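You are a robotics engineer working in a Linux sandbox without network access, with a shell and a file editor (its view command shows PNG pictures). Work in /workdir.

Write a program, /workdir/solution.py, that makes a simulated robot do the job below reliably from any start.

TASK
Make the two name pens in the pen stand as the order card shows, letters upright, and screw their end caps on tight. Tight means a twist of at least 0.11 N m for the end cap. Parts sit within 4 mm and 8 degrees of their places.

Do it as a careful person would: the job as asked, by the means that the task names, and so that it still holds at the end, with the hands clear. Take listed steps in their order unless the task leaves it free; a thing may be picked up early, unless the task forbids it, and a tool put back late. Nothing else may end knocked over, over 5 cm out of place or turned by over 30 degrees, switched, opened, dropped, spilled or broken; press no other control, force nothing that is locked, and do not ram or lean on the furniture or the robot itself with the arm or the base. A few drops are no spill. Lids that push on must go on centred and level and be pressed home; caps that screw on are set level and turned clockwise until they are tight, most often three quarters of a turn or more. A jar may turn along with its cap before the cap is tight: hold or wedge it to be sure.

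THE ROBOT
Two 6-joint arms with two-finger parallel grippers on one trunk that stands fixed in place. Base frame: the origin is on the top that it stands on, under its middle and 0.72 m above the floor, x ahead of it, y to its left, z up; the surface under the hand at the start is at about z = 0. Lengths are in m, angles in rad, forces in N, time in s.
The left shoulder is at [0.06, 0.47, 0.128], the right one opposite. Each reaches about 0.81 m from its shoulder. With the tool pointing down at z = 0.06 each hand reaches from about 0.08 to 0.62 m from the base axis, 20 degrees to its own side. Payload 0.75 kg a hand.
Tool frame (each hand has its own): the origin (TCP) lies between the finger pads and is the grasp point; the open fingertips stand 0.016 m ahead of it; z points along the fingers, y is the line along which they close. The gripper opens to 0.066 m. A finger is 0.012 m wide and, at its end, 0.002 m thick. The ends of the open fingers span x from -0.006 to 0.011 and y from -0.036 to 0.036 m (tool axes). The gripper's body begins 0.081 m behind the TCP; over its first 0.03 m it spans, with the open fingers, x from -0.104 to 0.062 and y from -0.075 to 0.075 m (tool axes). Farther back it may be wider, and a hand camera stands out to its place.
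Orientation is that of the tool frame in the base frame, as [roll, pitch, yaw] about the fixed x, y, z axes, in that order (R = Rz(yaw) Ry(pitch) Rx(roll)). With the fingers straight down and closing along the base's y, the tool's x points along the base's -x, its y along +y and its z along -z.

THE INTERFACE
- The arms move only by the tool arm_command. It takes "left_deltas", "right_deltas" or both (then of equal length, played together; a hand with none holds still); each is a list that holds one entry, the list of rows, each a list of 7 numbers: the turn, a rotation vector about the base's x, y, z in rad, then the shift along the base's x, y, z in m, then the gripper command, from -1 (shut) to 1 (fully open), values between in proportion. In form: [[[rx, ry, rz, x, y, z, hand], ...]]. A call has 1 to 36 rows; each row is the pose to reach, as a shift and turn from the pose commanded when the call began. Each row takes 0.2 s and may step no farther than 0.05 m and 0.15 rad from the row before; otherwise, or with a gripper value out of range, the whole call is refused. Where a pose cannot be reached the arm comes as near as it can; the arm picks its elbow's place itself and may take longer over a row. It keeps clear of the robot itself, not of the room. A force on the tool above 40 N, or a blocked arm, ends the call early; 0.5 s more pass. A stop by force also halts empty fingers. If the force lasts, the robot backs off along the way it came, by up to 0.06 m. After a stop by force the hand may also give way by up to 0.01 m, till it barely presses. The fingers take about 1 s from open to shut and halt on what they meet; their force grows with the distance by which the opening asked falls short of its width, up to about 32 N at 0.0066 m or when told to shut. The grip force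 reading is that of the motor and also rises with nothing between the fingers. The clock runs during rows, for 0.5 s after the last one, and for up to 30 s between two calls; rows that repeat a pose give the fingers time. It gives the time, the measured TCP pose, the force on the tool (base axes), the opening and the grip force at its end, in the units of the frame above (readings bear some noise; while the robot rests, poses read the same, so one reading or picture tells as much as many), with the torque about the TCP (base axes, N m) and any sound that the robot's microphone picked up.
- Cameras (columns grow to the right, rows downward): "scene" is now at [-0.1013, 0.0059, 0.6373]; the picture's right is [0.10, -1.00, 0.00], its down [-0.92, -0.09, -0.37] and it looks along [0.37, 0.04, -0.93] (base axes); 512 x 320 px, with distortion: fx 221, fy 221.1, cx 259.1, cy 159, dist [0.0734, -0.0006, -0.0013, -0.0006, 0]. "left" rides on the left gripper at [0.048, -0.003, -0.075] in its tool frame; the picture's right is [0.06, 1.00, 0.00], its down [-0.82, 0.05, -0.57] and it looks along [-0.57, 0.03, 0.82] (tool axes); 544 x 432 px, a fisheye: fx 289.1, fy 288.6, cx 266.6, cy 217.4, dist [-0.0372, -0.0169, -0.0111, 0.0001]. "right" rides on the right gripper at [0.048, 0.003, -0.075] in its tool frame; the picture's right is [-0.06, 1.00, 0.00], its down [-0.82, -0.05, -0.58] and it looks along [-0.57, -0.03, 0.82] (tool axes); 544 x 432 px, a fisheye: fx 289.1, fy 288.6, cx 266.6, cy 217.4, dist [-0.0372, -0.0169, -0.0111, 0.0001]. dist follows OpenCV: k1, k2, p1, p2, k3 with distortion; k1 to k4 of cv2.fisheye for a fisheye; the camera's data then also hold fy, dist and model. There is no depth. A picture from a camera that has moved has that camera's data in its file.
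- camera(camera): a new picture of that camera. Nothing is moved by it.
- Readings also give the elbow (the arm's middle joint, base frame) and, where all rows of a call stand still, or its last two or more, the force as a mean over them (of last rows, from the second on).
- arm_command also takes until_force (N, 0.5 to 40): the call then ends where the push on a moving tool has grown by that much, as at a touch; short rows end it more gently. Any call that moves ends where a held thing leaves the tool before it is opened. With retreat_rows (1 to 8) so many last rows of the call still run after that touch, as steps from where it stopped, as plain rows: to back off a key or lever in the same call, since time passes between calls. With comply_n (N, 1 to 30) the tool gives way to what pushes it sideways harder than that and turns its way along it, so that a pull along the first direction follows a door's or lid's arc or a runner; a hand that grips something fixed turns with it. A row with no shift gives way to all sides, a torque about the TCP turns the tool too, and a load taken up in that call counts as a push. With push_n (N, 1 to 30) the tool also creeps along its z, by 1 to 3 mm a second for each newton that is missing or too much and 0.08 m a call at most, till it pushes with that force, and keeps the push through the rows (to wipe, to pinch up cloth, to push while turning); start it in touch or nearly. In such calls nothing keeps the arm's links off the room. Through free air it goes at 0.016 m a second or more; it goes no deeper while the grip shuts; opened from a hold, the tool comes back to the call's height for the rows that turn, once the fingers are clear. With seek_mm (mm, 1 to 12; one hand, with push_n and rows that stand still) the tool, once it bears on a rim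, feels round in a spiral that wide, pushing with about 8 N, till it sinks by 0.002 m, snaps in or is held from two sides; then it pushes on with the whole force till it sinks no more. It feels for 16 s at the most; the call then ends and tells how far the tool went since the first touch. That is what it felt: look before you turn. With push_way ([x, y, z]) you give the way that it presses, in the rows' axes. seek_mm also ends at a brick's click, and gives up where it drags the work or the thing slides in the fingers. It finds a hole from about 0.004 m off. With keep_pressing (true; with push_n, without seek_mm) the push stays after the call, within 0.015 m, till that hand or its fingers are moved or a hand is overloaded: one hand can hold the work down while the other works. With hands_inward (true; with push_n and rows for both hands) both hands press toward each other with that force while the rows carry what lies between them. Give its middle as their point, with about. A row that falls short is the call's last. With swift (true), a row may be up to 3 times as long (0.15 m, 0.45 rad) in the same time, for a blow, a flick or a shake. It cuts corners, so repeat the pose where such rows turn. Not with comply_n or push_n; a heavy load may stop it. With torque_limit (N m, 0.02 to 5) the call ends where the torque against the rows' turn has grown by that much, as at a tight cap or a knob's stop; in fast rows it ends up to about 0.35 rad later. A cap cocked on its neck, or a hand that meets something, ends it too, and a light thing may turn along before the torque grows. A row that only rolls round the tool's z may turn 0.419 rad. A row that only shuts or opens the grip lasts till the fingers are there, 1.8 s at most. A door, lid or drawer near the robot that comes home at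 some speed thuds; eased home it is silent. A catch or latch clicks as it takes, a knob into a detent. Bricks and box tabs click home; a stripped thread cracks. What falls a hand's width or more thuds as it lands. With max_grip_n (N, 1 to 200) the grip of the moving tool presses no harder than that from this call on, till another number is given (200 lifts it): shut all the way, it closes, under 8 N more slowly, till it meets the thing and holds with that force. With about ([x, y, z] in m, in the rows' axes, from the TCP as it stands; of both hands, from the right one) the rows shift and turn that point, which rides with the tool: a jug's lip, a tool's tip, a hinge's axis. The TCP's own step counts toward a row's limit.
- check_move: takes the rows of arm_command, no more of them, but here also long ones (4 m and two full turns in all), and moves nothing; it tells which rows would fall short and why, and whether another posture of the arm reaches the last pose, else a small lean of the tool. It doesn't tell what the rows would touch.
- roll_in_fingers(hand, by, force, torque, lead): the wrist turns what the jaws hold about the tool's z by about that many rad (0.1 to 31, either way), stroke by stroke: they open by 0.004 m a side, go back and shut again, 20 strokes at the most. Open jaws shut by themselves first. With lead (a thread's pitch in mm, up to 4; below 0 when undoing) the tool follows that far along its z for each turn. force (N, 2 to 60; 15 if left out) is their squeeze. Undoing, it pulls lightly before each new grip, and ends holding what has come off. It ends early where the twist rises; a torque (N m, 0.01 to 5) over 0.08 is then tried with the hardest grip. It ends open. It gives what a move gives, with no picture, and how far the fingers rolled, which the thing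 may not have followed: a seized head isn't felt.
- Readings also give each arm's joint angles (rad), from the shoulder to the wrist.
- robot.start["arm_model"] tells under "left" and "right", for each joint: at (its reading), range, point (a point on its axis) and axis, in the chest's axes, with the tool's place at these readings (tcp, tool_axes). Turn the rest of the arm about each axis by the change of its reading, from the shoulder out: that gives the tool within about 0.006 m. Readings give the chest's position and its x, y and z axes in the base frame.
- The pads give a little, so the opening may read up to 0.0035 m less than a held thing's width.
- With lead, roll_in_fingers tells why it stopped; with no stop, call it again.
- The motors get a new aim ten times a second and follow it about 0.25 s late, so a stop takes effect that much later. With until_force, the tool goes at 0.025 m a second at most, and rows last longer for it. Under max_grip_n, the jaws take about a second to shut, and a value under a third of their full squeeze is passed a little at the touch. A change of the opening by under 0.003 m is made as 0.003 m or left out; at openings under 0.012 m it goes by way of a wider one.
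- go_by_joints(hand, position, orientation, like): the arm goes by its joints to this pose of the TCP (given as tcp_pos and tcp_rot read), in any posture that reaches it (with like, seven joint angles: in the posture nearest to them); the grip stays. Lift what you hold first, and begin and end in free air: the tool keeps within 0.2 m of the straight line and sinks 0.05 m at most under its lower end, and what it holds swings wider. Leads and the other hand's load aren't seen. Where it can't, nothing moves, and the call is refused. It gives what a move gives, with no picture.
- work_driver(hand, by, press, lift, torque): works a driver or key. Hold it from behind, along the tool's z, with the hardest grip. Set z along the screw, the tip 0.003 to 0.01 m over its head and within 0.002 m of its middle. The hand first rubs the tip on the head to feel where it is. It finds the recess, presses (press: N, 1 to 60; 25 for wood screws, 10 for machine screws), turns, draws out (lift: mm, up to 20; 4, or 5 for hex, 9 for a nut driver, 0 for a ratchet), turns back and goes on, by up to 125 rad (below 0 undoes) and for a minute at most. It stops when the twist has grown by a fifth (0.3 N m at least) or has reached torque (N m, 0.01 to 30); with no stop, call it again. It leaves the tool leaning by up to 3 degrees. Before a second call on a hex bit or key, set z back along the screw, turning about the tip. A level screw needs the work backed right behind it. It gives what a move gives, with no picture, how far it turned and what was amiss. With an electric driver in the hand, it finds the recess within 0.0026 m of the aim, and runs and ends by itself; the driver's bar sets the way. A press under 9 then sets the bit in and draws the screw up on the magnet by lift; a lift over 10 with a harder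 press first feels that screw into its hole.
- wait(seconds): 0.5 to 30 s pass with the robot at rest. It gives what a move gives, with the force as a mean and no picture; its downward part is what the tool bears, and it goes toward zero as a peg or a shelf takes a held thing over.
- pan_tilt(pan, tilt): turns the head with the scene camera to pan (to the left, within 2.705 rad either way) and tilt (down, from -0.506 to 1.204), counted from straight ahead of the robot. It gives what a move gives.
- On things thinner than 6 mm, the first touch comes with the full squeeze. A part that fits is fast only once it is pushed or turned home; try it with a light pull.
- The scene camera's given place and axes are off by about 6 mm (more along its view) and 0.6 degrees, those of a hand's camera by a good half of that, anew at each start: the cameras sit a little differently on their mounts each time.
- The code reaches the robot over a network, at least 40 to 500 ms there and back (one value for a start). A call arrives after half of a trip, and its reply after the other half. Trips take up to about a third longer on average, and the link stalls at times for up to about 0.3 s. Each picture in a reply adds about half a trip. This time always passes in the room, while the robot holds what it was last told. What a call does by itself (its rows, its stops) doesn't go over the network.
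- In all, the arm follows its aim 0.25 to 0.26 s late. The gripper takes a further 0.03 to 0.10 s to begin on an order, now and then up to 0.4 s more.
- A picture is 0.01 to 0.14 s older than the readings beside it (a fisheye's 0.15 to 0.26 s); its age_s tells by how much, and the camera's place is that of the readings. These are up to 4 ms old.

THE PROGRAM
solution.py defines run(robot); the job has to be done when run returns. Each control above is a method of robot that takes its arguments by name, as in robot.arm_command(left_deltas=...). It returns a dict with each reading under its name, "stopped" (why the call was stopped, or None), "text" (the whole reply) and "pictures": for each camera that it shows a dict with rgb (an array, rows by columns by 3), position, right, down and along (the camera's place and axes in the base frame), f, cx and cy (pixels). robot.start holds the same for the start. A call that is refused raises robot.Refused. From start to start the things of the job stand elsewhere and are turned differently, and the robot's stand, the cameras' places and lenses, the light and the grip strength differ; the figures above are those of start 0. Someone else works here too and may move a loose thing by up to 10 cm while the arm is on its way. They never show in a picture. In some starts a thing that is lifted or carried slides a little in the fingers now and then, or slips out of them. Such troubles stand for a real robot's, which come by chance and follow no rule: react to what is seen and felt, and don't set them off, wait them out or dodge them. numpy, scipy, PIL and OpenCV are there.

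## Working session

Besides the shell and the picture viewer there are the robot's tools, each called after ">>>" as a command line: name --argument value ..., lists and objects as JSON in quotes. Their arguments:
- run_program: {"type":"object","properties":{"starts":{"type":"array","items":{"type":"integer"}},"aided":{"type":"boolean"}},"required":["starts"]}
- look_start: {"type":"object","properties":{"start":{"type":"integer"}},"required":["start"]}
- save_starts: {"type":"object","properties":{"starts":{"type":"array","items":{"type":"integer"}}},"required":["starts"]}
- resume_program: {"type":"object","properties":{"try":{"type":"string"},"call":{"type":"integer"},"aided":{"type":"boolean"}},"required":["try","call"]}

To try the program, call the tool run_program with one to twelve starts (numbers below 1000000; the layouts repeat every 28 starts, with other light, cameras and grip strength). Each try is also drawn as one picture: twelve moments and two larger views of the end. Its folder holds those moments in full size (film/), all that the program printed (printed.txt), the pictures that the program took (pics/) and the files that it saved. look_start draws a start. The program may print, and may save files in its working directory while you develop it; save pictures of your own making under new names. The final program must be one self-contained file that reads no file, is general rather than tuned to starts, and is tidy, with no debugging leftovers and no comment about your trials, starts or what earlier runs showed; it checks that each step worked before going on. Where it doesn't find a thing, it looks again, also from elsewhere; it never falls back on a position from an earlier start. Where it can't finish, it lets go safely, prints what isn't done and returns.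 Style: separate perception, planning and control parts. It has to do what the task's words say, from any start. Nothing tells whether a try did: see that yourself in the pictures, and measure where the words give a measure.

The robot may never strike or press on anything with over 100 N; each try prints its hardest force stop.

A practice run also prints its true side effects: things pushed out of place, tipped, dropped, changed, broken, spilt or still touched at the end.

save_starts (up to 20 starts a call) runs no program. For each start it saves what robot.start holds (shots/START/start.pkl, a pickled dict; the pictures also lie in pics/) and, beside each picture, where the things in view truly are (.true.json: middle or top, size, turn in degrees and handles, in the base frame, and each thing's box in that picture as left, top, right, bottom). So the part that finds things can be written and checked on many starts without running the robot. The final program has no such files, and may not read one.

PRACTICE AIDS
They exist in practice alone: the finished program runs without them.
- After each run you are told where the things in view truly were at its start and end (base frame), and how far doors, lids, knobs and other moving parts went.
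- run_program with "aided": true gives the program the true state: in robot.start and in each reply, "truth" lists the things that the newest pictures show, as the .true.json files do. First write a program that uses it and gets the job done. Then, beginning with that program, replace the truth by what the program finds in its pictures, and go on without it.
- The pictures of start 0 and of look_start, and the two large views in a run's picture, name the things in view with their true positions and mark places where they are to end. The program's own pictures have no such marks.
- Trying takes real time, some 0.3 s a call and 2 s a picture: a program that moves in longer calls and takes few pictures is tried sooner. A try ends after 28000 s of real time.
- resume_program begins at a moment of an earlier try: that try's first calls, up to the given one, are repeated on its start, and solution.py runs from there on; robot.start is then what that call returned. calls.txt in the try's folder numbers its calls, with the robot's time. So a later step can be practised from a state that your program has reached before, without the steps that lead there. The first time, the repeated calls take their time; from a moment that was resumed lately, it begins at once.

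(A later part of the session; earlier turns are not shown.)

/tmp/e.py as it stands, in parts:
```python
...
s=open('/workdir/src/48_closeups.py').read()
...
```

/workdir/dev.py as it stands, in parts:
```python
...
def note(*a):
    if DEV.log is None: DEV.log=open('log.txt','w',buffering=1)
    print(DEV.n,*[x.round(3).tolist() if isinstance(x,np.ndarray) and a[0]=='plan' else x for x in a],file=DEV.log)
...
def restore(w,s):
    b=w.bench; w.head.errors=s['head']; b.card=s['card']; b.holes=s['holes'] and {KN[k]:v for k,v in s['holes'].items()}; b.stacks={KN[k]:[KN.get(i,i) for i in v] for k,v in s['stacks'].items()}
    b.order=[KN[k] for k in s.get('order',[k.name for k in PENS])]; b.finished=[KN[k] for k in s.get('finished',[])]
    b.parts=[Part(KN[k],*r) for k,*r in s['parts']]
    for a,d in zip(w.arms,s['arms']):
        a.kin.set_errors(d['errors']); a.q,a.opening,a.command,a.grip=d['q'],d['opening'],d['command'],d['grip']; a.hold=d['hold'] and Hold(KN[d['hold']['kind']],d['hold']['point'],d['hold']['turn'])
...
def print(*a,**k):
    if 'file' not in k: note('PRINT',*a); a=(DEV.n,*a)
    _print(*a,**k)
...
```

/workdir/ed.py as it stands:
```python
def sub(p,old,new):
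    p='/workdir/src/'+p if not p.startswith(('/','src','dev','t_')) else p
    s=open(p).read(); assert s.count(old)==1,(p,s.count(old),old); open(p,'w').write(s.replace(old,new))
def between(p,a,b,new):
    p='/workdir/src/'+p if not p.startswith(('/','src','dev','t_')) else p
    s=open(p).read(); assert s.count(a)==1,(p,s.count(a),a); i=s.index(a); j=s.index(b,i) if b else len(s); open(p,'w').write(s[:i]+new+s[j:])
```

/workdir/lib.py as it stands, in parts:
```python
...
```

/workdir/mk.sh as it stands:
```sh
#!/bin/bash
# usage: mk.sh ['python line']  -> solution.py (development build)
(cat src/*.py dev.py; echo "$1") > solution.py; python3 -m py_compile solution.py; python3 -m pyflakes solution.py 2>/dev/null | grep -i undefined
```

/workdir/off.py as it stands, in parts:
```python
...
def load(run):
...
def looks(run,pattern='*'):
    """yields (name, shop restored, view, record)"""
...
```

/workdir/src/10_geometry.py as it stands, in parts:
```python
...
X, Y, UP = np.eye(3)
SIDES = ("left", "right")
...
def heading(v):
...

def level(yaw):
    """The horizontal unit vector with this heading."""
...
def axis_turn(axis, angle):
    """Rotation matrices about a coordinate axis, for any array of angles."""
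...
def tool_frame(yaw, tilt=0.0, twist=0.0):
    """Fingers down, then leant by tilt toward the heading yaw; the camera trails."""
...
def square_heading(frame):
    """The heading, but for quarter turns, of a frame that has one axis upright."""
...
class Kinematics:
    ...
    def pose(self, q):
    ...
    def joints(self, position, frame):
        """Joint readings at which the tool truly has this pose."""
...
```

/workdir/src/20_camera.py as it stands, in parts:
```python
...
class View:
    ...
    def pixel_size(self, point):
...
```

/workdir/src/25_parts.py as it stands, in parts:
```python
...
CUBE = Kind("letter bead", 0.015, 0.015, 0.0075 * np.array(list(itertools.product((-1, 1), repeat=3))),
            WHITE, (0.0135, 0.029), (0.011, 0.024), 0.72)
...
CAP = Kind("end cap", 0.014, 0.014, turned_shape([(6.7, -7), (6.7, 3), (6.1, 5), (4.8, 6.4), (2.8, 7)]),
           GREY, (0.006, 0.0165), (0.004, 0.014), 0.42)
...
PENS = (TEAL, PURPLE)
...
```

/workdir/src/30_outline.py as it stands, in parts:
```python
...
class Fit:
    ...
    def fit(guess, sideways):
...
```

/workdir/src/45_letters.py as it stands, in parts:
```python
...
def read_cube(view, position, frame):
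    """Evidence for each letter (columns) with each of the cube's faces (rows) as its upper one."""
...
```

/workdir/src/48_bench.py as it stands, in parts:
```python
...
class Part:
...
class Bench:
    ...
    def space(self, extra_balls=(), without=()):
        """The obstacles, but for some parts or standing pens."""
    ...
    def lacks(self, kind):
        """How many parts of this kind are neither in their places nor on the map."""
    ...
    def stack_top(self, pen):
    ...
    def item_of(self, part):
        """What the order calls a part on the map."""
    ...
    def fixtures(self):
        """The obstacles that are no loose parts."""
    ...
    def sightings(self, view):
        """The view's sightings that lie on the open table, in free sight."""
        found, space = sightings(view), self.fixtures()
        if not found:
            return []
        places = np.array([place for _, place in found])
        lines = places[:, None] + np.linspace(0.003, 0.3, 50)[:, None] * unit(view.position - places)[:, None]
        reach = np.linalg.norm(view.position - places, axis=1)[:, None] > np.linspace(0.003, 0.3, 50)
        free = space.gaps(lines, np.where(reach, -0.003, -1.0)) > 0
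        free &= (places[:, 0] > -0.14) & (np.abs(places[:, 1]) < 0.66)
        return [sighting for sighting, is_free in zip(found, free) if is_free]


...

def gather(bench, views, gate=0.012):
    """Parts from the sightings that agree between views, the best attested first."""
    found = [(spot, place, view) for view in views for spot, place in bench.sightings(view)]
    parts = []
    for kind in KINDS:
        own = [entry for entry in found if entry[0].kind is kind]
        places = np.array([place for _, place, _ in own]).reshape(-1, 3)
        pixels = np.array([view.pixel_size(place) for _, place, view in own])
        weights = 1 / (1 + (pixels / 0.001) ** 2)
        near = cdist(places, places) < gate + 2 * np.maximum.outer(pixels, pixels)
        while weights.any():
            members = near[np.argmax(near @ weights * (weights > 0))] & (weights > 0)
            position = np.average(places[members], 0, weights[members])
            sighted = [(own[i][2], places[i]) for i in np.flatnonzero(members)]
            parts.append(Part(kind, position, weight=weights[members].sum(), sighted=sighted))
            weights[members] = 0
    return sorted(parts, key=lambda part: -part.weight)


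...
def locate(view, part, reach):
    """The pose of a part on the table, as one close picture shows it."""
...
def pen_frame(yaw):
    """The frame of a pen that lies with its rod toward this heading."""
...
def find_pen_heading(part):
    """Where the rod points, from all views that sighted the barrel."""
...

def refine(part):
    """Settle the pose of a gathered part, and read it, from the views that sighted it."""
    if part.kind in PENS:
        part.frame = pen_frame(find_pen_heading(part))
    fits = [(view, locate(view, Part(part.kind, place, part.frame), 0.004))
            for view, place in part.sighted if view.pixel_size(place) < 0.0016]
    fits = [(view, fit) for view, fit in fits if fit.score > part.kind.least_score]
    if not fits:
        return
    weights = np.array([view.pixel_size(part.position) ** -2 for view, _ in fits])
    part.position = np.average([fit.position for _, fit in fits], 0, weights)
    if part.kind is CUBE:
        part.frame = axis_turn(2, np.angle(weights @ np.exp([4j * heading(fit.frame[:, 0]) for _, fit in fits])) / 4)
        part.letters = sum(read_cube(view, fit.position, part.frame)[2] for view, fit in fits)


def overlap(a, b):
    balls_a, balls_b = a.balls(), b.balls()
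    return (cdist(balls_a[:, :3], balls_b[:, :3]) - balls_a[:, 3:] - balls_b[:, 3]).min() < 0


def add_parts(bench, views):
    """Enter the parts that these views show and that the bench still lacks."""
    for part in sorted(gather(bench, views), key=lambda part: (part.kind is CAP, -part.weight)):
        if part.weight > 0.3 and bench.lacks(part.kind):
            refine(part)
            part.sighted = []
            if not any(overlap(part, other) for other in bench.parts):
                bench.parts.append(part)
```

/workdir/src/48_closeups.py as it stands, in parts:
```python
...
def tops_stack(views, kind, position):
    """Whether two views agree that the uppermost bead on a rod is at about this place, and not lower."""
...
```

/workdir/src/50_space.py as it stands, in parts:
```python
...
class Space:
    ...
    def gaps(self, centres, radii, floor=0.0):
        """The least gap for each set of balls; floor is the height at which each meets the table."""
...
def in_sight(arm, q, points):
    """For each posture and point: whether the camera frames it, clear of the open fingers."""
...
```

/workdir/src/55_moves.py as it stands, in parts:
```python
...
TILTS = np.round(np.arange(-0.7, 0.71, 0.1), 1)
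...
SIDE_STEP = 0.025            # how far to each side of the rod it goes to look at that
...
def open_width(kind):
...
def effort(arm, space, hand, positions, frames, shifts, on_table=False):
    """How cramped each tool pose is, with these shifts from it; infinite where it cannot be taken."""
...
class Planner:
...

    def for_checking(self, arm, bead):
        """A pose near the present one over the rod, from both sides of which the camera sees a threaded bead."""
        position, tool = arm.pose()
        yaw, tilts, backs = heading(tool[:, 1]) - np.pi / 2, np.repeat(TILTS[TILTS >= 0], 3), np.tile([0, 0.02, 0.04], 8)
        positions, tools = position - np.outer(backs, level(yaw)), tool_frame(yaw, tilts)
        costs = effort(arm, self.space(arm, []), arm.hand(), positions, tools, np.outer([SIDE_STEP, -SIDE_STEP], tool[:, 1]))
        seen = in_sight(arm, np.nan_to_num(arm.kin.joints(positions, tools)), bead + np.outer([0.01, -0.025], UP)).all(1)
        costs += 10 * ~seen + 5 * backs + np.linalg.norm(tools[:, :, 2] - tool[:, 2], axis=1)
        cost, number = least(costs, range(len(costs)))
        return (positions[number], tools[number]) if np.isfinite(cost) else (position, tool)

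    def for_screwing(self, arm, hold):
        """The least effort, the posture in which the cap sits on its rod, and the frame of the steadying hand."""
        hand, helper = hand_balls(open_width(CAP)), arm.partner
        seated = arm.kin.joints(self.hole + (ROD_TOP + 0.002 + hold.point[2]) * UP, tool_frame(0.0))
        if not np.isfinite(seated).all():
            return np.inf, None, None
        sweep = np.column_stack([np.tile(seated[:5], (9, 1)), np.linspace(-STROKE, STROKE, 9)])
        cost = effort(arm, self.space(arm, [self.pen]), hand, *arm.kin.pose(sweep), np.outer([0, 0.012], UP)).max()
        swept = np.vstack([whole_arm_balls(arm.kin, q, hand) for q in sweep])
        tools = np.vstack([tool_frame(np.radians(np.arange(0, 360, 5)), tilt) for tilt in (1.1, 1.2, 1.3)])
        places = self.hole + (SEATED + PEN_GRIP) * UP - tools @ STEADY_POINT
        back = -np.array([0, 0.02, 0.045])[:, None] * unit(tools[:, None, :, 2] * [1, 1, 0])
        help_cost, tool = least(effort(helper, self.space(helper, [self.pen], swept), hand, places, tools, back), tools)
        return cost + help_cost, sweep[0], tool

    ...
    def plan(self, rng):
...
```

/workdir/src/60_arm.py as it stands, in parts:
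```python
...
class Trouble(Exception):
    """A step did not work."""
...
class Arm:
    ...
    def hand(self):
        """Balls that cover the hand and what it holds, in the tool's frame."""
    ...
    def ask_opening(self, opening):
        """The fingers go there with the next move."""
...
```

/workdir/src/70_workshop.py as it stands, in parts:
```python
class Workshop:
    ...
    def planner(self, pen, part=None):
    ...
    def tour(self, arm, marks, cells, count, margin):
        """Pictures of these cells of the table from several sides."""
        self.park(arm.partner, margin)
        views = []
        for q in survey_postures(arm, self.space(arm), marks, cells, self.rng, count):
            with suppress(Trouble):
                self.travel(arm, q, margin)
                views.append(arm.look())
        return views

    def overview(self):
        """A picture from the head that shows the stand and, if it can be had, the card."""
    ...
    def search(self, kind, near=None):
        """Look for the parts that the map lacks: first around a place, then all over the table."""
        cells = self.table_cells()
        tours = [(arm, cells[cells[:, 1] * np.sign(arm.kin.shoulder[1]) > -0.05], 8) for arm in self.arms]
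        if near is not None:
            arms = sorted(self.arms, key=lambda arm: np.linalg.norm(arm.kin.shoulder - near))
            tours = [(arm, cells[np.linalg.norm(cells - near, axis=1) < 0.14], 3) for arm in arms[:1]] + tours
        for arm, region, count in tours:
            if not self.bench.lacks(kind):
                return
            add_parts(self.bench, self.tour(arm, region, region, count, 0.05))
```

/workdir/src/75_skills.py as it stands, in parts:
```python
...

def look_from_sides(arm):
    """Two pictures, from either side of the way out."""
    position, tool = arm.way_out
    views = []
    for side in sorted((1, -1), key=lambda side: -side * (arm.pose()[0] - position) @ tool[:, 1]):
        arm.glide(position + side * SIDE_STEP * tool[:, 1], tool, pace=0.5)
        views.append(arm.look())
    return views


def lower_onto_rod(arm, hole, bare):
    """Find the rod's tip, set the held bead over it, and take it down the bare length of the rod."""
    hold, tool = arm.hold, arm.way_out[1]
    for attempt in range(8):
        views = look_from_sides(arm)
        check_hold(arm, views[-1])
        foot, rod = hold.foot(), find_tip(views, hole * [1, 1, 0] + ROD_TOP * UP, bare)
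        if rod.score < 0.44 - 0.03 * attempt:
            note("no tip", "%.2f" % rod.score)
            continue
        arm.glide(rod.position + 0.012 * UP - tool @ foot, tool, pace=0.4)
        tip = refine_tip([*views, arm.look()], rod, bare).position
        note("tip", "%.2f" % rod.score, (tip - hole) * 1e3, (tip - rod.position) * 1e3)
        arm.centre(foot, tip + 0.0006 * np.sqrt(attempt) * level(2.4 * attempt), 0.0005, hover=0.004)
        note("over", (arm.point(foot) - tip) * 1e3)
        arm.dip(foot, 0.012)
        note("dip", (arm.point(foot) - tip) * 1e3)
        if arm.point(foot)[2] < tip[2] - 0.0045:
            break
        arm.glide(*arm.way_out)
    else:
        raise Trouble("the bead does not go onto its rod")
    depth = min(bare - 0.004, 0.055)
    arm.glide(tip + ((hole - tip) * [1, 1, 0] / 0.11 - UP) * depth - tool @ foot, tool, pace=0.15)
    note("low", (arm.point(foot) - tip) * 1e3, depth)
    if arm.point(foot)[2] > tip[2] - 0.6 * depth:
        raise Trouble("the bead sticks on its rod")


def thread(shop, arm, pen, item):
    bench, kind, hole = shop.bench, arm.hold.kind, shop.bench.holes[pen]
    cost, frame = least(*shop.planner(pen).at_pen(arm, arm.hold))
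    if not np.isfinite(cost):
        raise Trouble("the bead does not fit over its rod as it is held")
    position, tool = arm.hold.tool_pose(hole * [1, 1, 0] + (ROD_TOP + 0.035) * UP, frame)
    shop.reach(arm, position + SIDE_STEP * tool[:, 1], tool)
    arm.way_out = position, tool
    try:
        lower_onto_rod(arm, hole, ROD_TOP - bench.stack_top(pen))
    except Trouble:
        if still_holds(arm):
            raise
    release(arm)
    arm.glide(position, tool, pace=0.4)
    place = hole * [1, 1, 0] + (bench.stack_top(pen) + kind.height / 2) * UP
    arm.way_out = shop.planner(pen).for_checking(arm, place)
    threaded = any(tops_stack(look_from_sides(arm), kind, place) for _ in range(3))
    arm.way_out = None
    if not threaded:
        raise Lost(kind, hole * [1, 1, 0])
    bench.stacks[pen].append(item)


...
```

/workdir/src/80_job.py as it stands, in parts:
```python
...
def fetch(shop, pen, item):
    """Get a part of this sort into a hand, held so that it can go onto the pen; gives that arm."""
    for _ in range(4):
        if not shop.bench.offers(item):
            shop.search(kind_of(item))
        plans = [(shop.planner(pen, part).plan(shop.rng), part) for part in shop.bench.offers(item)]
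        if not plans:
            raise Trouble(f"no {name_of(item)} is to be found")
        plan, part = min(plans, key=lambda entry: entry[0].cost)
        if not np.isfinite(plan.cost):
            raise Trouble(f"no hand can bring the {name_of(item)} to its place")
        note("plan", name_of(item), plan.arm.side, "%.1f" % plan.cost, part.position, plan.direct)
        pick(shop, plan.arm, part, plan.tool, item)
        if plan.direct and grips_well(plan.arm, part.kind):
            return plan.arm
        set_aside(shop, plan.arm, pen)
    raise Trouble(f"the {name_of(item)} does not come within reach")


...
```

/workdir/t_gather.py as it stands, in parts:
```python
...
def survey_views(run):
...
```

View /workdir/v/a.png

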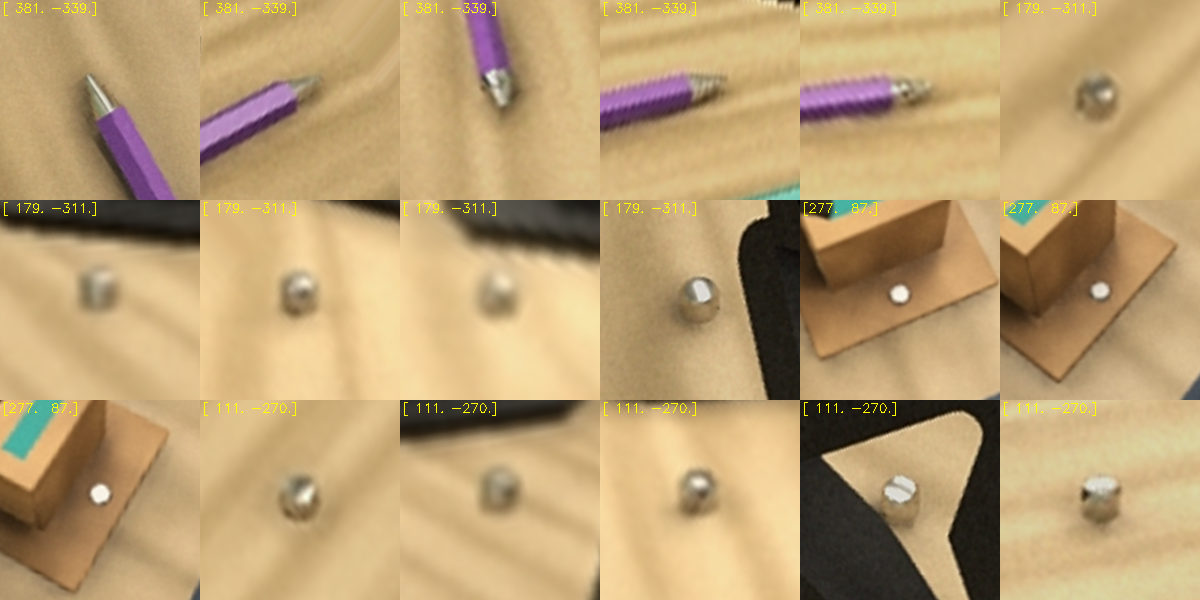

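```bash
cd /workdir && cat > t_margin.py <<'E'
from t_gather import *
out={}
for d in sorted(glob.glob('runs/056*')+glob.glob('runs/061*'))[int(sys.argv[1])::2]:
    run=os.path.basename(d); w,views=survey_views(run); b=w.bench; real=[p for p in b.parts if not(run.endswith('58') and p.kind is CAP and p.position[1]>0)]
    if run.endswith('58'): real.append(Part(CAP,np.array([.111,-.27,.007])))
    b.parts=[]; rows=[]
    for p in gather(b,views):
        if p.weight<=.3: continue
        is_real=any(q.kind is p.kind and np.linalg.norm(q.position-p.position)<.008 for q in real)
        if p.kind in PENS: p.frame=pen_frame(find_pen_heading(p))
        if not is_real and any(overlap(p,q) for q in real): continue
        px=np.array([v.pixel_size(pl) for v,pl in p.sighted]); sc=np.array([locate(v,Part(p.kind,pl,p.frame),.004).score for v,pl in p.sighted]) if p.kind is not CUBE or not is_real else 1+0*px
        rows.append((p.kind.name,is_real,p.position,p.weight,px,sc,float(b.fixtures().gaps(p.position[None],0.0,-1.0))))
    out[run]=rows
pickle.dump(out,open('margin%s.pkl'%sys.argv[1],'wb'))
E
time (python3 t_margin.py 0 & python3 t_margin.py 1; wait); cat > t_margin2.py <<'E'
import pickle,numpy as np
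D={**pickle.load(open('margin0.pkl','rb')),**pickle.load(open('margin1.pkl','rb'))}
LS={'letter bead':.72,'end cap':.42,'pink bead':.3,'yellow bead':.3,'teal pen':.4,'purple pen':.4}
for kind in LS:
    print(kind); L=[]
    for run,rows in sorted(D.items()):
        R=[r for r in rows if r[0]==kind]
        def w2(r): return ((r[5]>LS[kind])/(1+(r[4]/.001)**2)).sum()
        t=[r for r in R if r[1]]; f=[r for r in R if not r[1] and r[6]>.002]
        L.append('%s %.1f/%.1f %.1f/%.1f'%(run[-2:],min(r[3] for r in t),max([r[3] for r in f]+[0]),min(map(w2,t)),max([0,*map(w2,f)])))
        if min(r[6] for r in t)<.008: L[-1]+=' gap %.3f'%min(r[6] for r in t)
    print(' | '.join(L))
E
python3 t_margin2.py
```

```text
letter bead
42 2.6/0.0 2.6/0.0 | 43 1.8/0.5 1.8/0.0 | 44 3.4/0.0 3.4/0.0 | 45 2.6/0.0 2.6/0.0 | 46 3.4/0.0 3.4/0.0 | 47 2.1/0.4 2.1/0.0 | 48 2.3/0.5 2.3/0.0 | 49 2.3/0.4 2.3/0.0 | 50 2.7/0.0 2.7/0.0 | 51 2.5/0.0 2.5/0.0 | 52 2.7/0.0 2.7/0.0 | 54 3.0/0.0 3.0/0.0 | 55 1.2/0.0 1.2/0.0 | 56 3.0/0.0 3.0/0.0 | 57 2.0/0.4 2.0/0.0 | 58 3.6/0.0 3.6/0.0 | 59 0.7/0.6 0.7/0.0 | 60 2.6/0.3 2.6/0.0 | 61 2.1/0.0 2.1/0.0 | 62 3.9/0.6 3.9/0.0 | 63 3.8/0.0 3.8/0.0 | 64 1.8/0.4 1.8/0.0 | 65 2.7/0.0 2.7/0.0 | 66 3.3/0.0 3.3/0.0
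end cap
42 2.2/0.7 2.2/0.0 | 43 2.4/0.0 2.4/0.0 | 44 2.1/0.7 2.1/0.0 | 45 2.4/0.9 2.4/0.0 | 46 1.7/0.0 1.7/0.0 | 47 2.8/0.5 2.8/0.5 | 48 3.3/1.2 3.3/0.0 | 49 2.8/0.4 2.8/0.0 | 50 4.6/0.4 4.6/0.4 | 51 2.8/0.0 2.8/0.0 | 52 5.2/0.0 5.2/0.0 | 54 2.5/0.0 2.5/0.0 | 55 2.6/0.6 2.6/0.0 | 56 2.0/0.9 2.0/0.0 | 57 1.2/0.0 1.2/0.0 | 58 1.9/1.2 1.9/0.0 | 59 5.1/0.7 5.1/0.0 | 60 4.0/0.0 4.0/0.0 | 61 3.6/1.8 3.6/0.4 | 62 2.9/0.7 2.9/0.0 | 63 3.5/0.0 3.5/0.0 | 64 3.5/0.5 3.5/0.0 | 65 2.7/0.7 2.7/0.0 | 66 3.7/0.9 3.6/0.0
pink bead
42 5.2/0.0 5.2/0.0 | 43 4.8/0.0 4.7/0.0 | 44 3.9/0.0 3.9/0.0 | 45 3.6/0.0 3.6/0.0 | 46 1.8/0.0 1.8/0.0 | 47 3.9/0.0 3.9/0.0 | 48 5.9/0.0 5.9/0.0 | 49 4.2/0.0 4.2/0.0 | 50 4.2/0.0 4.2/0.0 | 51 5.5/0.0 5.5/0.0 | 52 6.3/0.0 6.3/0.0 | 54 4.4/0.0 4.4/0.0 | 55 4.9/0.0 4.2/0.0 | 56 4.6/0.0 4.6/0.0 | 57 5.3/0.0 5.3/0.0 | 58 5.8/0.0 5.8/0.0 | 59 3.7/0.0 3.7/0.0 | 60 5.0/0.0 5.0/0.0 | 61 3.5/0.0 3.5/0.0 | 62 3.9/0.0 3.9/0.0 | 63 3.9/0.0 3.9/0.0 | 64 4.8/0.0 4.8/0.0 | 65 3.7/0.0 3.6/0.0 | 66 3.5/0.0 3.5/0.0
yellow bead
42 5.0/0.0 5.0/0.0 | 43 4.2/0.0 4.2/0.0 | 44 4.2/0.0 4.2/0.0 | 45 3.1/0.0 3.1/0.0 | 46 3.5/0.0 3.5/0.0 | 47 4.0/0.0 4.0/0.0 | 48 5.2/0.0 5.2/0.0 | 49 3.4/0.0 3.3/0.0 | 50 3.3/0.0 3.3/0.0 | 51 4.2/0.0 4.2/0.0 | 52 4.7/0.0 4.7/0.0 | 54 2.9/0.0 2.9/0.0 | 55 4.3/0.0 4.3/0.0 | 56 1.5/0.0 1.5/0.0 | 57 2.6/0.0 2.6/0.0 | 58 3.5/0.0 3.5/0.0 | 59 4.4/0.0 4.4/0.0 | 60 4.2/0.0 4.2/0.0 | 61 4.4/0.0 4.4/0.0 | 62 2.6/0.0 2.6/0.0 | 63 3.4/0.0 3.4/0.0 | 64 5.1/0.0 5.1/0.0 | 65 5.2/0.0 5.2/0.0 | 66 4.3/0.0 4.3/0.0
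teal pen
42 3.3/0.0 3.3/0.0 | 43 3.8/0.0 3.8/0.0 | 44 3.7/0.0 3.1/0.0 | 45 3.0/0.0 3.0/0.0 | 46 3.3/0.0 3.3/0.0 | 47 3.9/0.0 3.2/0.0 | 48 4.4/0.0 4.4/0.0 | 49 3.8/0.0 3.8/0.0 | 50 5.4/0.0 5.4/0.0 | 51 3.3/0.0 3.3/0.0 | 52 4.8/0.0 4.1/0.0 | 54 4.2/0.0 4.2/0.0 | 55 4.7/0.0 4.7/0.0 | 56 3.8/0.0 3.0/0.0 | 57 4.8/0.0 4.8/0.0 | 58 4.6/0.0 4.6/0.0 | 59 5.5/0.0 5.5/0.0 | 60 5.2/0.0 5.2/0.0 | 61 3.8/0.0 3.8/0.0 | 62 3.7/0.0 3.6/0.0 | 63 3.7/0.0 3.7/0.0 | 64 4.8/0.0 4.8/0.0 | 65 3.2/0.0 3.2/0.0 | 66 4.9/0.0 4.9/0.0
purple pen
42 4.1/0.0 2.7/0.0 | 43 4.8/0.0 4.6/0.0 | 44 4.5/0.0 4.4/0.0 | 45 3.6/0.0 3.6/0.0 | 46 3.3/0.0 3.3/0.0 | 47 3.9/0.0 3.8/0.0 | 48 2.5/0.0 2.5/0.0 | 49 2.6/0.0 2.6/0.0 | 50 4.4/0.0 4.4/0.0 | 51 3.0/0.0 3.0/0.0 | 52 3.0/0.0 2.9/0.0 | 54 5.0/0.0 4.5/0.0 | 55 2.4/0.0 2.4/0.0 | 56 3.5/0.0 3.5/0.0 | 57 2.8/0.0 2.2/0.0 | 58 4.6/0.0 4.6/0.0 | 59 6.4/0.0 6.4/0.0 | 60 4.1/0.0 4.1/0.0 | 61 4.7/0.0 4.7/0.0 | 62 2.5/0.0 2.5/0.0 | 63 4.1/0.0 4.1/0.0 | 64 3.1/0.0 2.5/0.0 | 65 4.5/0.0 4.5/0.0 | 66 4.7/0.0 4.0/0.0
real	1m48.264s
user	3m27.752s
sys	0m1.493s
```

```bash
cd /workdir && python3 - <<'E'
import glob,re,numpy as np
R={}
for d in sorted(glob.glob('runs/056*')+glob.glob('runs/061*')):
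    for l in open(d+'/log.txt'):
        w=l.split()
        if w[1]=='=====': item=' '.join(w[4:6])
        if w[1]=='stack':
            x=[float(v) for v in re.findall(r'-?\d+\.\d*',l)]; s=min(x[:2]); dd=np.hypot(x[5],x[6])
            R.setdefault(item,[]).append((s,dd))
            if s<.38 or dd>1.7: print(d[-2:],w[0],item,x[:2],round(dd,1))
for k,v in R.items(): v=np.array(v); print(k,len(v),np.percentile(v[:,0],[5,50]),np.percentile(v[:,1],[50,95]))
E
```

```text
43 301 letter bead [0.53, 0.46] 8.2
43 305 letter bead [0.48, 0.56] 7.7
54 734 letter bead [0.43, 0.6] 10.0
59 234 letter bead [0.82, 0.77] 1.7
60 356 yellow bead [0.37, 0.38] 0.5
62 735 pink bead [0.54, 0.26] 0.5
62 739 pink bead [0.24, 0.52] 1.0
62 743 pink bead [0.56, 0.28] 0.3
letter bead 243 [0.561 0.74 ] [0.60827625 1.21655251]
pink bead 26 [0.265 0.505] [0.33839145 1.02019381]
yellow bead 48 [0.4035 0.52  ] [0.36055513 0.79335874]
```

```bash
cd /workdir && grep -A2 "^301 stack" runs/056_start43/log.txt; grep -A1 "^734 stack" runs/056_start54/log.txt; python3 t_v.py 0.04 056_start43:299,301,303,305,307,309 056_start54:732,734,736,738
```

```text
301 stack 0.53 0.46 [ 2.9 -2.   0. ] [-3.8 -7.3  0. ]
305 stack 0.48 0.56 [-0.3 -9.2  0. ] [3.1 7.  0. ]
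309 stack 0.54 0.48 [ 2.8 -2.4  0. ] [ 0.1 -0.1  0. ]
734 stack 0.43 0.60 [-10.    8.1   0. ] [ 7.9 -6.2  0. ]
738 stack 0.70 0.74 [-1.6  1.4  0. ] [ 0.4 -0.9  0. ]
```

View /workdir/v/a.png

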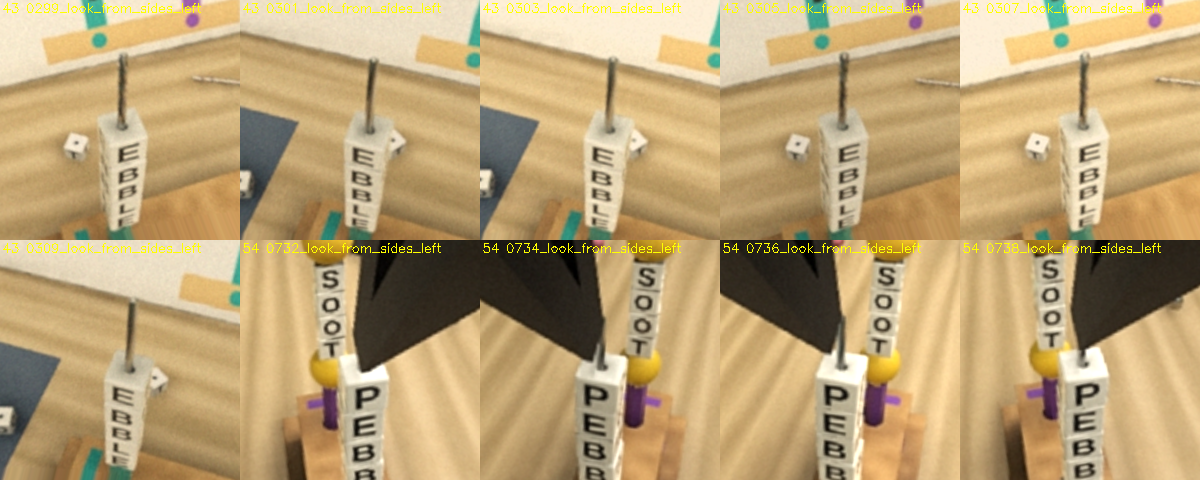

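```bash
cd /workdir && python3 - <<'E'
from ed import *
between('55_moves.py','    def for_checking(','    def for_screwing(','''    def for_checking(self, arm, bead):
        """A few poses near the present one over the rod, from both sides of which the camera sees a threaded bead."""
        position, tool = arm.pose()
        yaw, tilts, backs = heading(tool[:, 1]) - np.pi / 2, np.repeat(TILTS[TILTS >= 0], 3), np.tile([0, 0.02, 0.04], 8)
        positions, tools = position - np.outer(backs, level(yaw)), tool_frame(yaw, tilts)
        sides = np.outer([SIDE_STEP, -SIDE_STEP], tool[:, 1])
        costs = effort(arm, self.space(arm, []), arm.hand(), positions, tools, sides)
        costs += 5 * backs + np.linalg.norm(tools[:, :, 2] - tool[:, 2], axis=1)
        for side in sides:
            q = np.nan_to_num(arm.kin.joints(positions + side, tools))
            costs += 10 * ~in_sight(arm, q, bead + np.outer([0.01, -0.025], UP)).all(1)
        note("check", np.sort(costs)[:8:2], tilts[np.argsort(costs)[:8:2]], backs[np.argsort(costs)[:8:2]] * 100)
        best = [number for number in np.argsort(costs)[:8:2] if np.isfinite(costs[number])]
        return [*zip(positions[best], tools[best]), (position, tool)]

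''')
sub('75_skills.py','''def look_from_sides(arm):
    """Two pictures, from either side of the way out."""
    position, tool = arm.way_out
''','''def look_from_sides(arm, position, tool):
    """Two pictures, from either side of this pose."""
''')
sub('75_skills.py','''        views = look_from_sides(arm)
''','''        views = look_from_sides(arm, *arm.way_out)
''')
sub('75_skills.py','''    arm.way_out = shop.planner(pen).for_checking(arm, place)
    threaded = any(tops_stack(look_from_sides(arm), kind, place) for _ in range(3))
    arm.way_out = None
''','''    threaded = any(tops_stack(look_from_sides(arm, *pose), kind, place) for pose in shop.planner(pen).for_checking(arm, place))
    arm.way_out = None
''')
sub('48_bench.py','''        free &= (places[:, 0] > -0.14) & (np.abs(places[:, 1]) < 0.66)
''','''        free &= (space.gaps(places[:, None], 0.002) > 0) & (places[:, 0] > -0.14) & (np.abs(places[:, 1]) < 0.66)
''')
sub('48_bench.py','''        pixels = np.array([view.pixel_size(place) for _, place, view in own])
        weights = 1 / (1 + (pixels / 0.001) ** 2)
''','''        pixels = np.array([view.pixel_size(place) for _, place, view in own])
        weights = trust(pixels)
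''')
sub('48_bench.py','''def gather(bench,''','''def trust(pixel_size):
    """The weight of one sighting."""
    return 1 / (1 + (pixel_size / 0.001) ** 2)


def gather(bench,''')
between('48_bench.py','def refine(part):','def overlap(','''def refine(part):
    """Settle the pose of a gathered part, and read it; sightings in which its shape does not show lose weight."""
    if part.kind in PENS:
        part.frame = pen_frame(find_pen_heading(part))
    fits = [(view, locate(view, Part(part.kind, place, part.frame), 0.004))
            for view, place in part.sighted if view.pixel_size(place) < 0.0016]
    fits = [(view, fit) for view, fit in fits if fit.score > part.kind.least_score]
    pixels = np.array([view.pixel_size(part.position) for view, _ in fits])
    part.weight, part.sighted = 0.2 * part.weight + 0.8 * trust(pixels).sum(), []
    if not fits:
        return
    part.position = np.average([fit.position for _, fit in fits], 0, pixels ** -2)
    if part.kind is CUBE:
        part.frame = axis_turn(2, np.angle(pixels ** -2 @ np.exp([4j * square_heading(fit.frame) for _, fit in fits])) / 4)
        part.letters = sum(read_cube(view, fit.position, part.frame)[2] for view, fit in fits)


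''')
between('48_bench.py','def add_parts(',None,'''def add_parts(bench, views, least_weight=0.0):
    """Enter the parts that these views show and that the bench still lacks, the best attested first."""
    parts = [part for part in gather(bench, views) if part.weight > 0.3 and bench.lacks(part.kind)]
    for part in parts:
        refine(part)
    for part in sorted(parts, key=lambda part: (part.kind is CAP, -part.weight)):
        if part.weight > least_weight and bench.lacks(part.kind) and not any(overlap(part, other) for other in bench.parts):
            bench.parts.append(part)
''')
sub('70_workshop.py','''        for arm, region, count in tours:
            if not self.bench.lacks(kind):
                return
            add_parts(self.bench, self.tour(arm, region, region, count, 0.05))
''','''        views = []
        for arm, region, count in tours:
            if not self.bench.lacks(kind):
                return
            views += self.tour(arm, region, region, count, 0.05)
            add_parts(self.bench, views, least_weight=0.55)
        add_parts(self.bench, views)
''')
sub('80_job.py','''        if not np.isfinite(plan.cost):
            raise Trouble(f"no hand''','''        if not np.isfinite(plan.cost):
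            shop.bench.parts.remove(part)    # it may have been mistaken, so the next attempt searches anew
            raise Trouble(f"no hand''')
E
cat > t_map2.py <<'E'
from t_gather import *
import lib,io
for d in sorted(glob.glob('runs/056*')+glob.glob('runs/061*'))[int(sys.argv[1])::2]:
    run=os.path.basename(d); w,views=survey_views(run); b=w.bench; old=b.parts; oi=[b.item_of(p) for p in old]; b.parts=[]; t=time.process_time(); add_parts(b,views); t=time.process_time()-t
    dist=[min(np.linalg.norm(p.position-q.position) for q in b.parts if b.item_of(q)==i) for p,i in zip(old,oi)]
    # checking poses
    L=[(n,v,r) for n,_,v,r in looks(run,'*look_from_sides*')]; C=[]; prev=None
    for (n,v,r),(n2,v2,r2) in zip(L,L[1:]):
        k=SIDES.index(r['camera']); h=r['state']['arms'][k]['hold']; h2=r2['state']['arms'][k]['hold']; cnt=sum(map(len,r['state']['stacks'].values()))
        if h and h2 and cnt!=prev:
            prev=cnt; restore(w,r['state']); a=w.arms[k]; kind=a.hold.kind; a.q=(v.q+v2.q)/2; a.hold=None; a.opening=open_width(kind); a.ask_opening(a.opening)
            pen=min(b.stacks,key=lambda p:np.linalg.norm((b.holes[p]-a.pose()[0])[:2])); place=b.holes[pen]*[1,1,0]+(b.stack_top(pen)+kind.height/2)*UP
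            lib.note=lambda *x:C.append(x[1]); w.planner(pen).for_checking(a,place)
    C=np.array(C); sys.stdout.write('%s n %d maxdiff %.1f cpu %.0f | checks %d unseen first %d any %d inf %d\n'%(run[-2:],len(dist),max(dist)*1e3,t,len(C),(C[:,0]>10).sum(),(C>10).sum(),np.isinf(C).sum()))
E
time (python3 t_map2.py 0 & python3 t_map2.py 1; wait)
```

```text
43 n 17 maxdiff 0.0 cpu 12 | checks 13 unseen first 0 any 0 inf 0
45 n 17 maxdiff 0.0 cpu 12 | checks 13 unseen first 0 any 0 inf 0
47 n 17 maxdiff 0.0 cpu 10 | checks 13 unseen first 0 any 2 inf 1
49 n 17 maxdiff 0.0 cpu 10 | checks 13 unseen first 0 any 0 inf 0
51 n 17 maxdiff 0.0 cpu 10 | checks 13 unseen first 0 any 0 inf 0
54 n 17 maxdiff 0.0 cpu 9 | checks 13 unseen first 0 any 0 inf 0
56 n 17 maxdiff 0.0 cpu 9 | checks 13 unseen first 0 any 0 inf 0
58 n 17 maxdiff 394.4 cpu 12 | checks 13 unseen first 0 any 0 inf 0
60 n 17 maxdiff 0.0 cpu 10 | checks 13 unseen first 0 any 0 inf 0
62 n 17 maxdiff 0.0 cpu 11 | checks 13 unseen first 0 any 2 inf 1
64 n 17 maxdiff 0.0 cpu 10 | checks 13 unseen first 0 any 0 inf 0
66 n 17 maxdiff 0.0 cpu 10 | checks 13 unseen first 0 any 0 inf 0
42 n 17 maxdiff 0.0 cpu 12 | checks 13 unseen first 0 any 0 inf 0
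44 n 17 maxdiff 0.0 cpu 10 | checks 13 unseen first 0 any 1 inf 0
46 n 17 maxdiff 0.0 cpu 9 | checks 13 unseen first 0 any 1 inf 1
48 n 17 maxdiff 0.0 cpu 13 | checks 13 unseen first 0 any 2 inf 1
50 n 17 maxdiff 0.0 cpu 10 | checks 13 unseen first 0 any 0 inf 0
52 n 17 maxdiff 0.0 cpu 10 | checks 13 unseen first 0 any 0 inf 0
55 n 17 maxdiff 0.0 cpu 10 | checks 13 unseen first 0 any 0 inf 0
57 n 17 maxdiff 0.0 cpu 9 | checks 13 unseen first 0 any 0 inf 0
59 n 17 maxdiff 0.0 cpu 15 | checks 13 unseen first 0 any 2 inf 0
61 n 17 maxdiff 0.0 cpu 10 | checks 13 unseen first 0 any 0 inf 0
63 n 17 maxdiff 0.0 cpu 9 | checks 13 unseen first 0 any 0 inf 0
65 n 17 maxdiff 0.0 cpu 10 | checks 13 unseen first 0 any 0 inf 0
real	2m19.534s
user	4m26.473s
sys	0m2.578s
```

```bash
cd /workdir && ./mk.sh '' && du -sh runs && df -h . | tail -1
```

```text
(no output)
```

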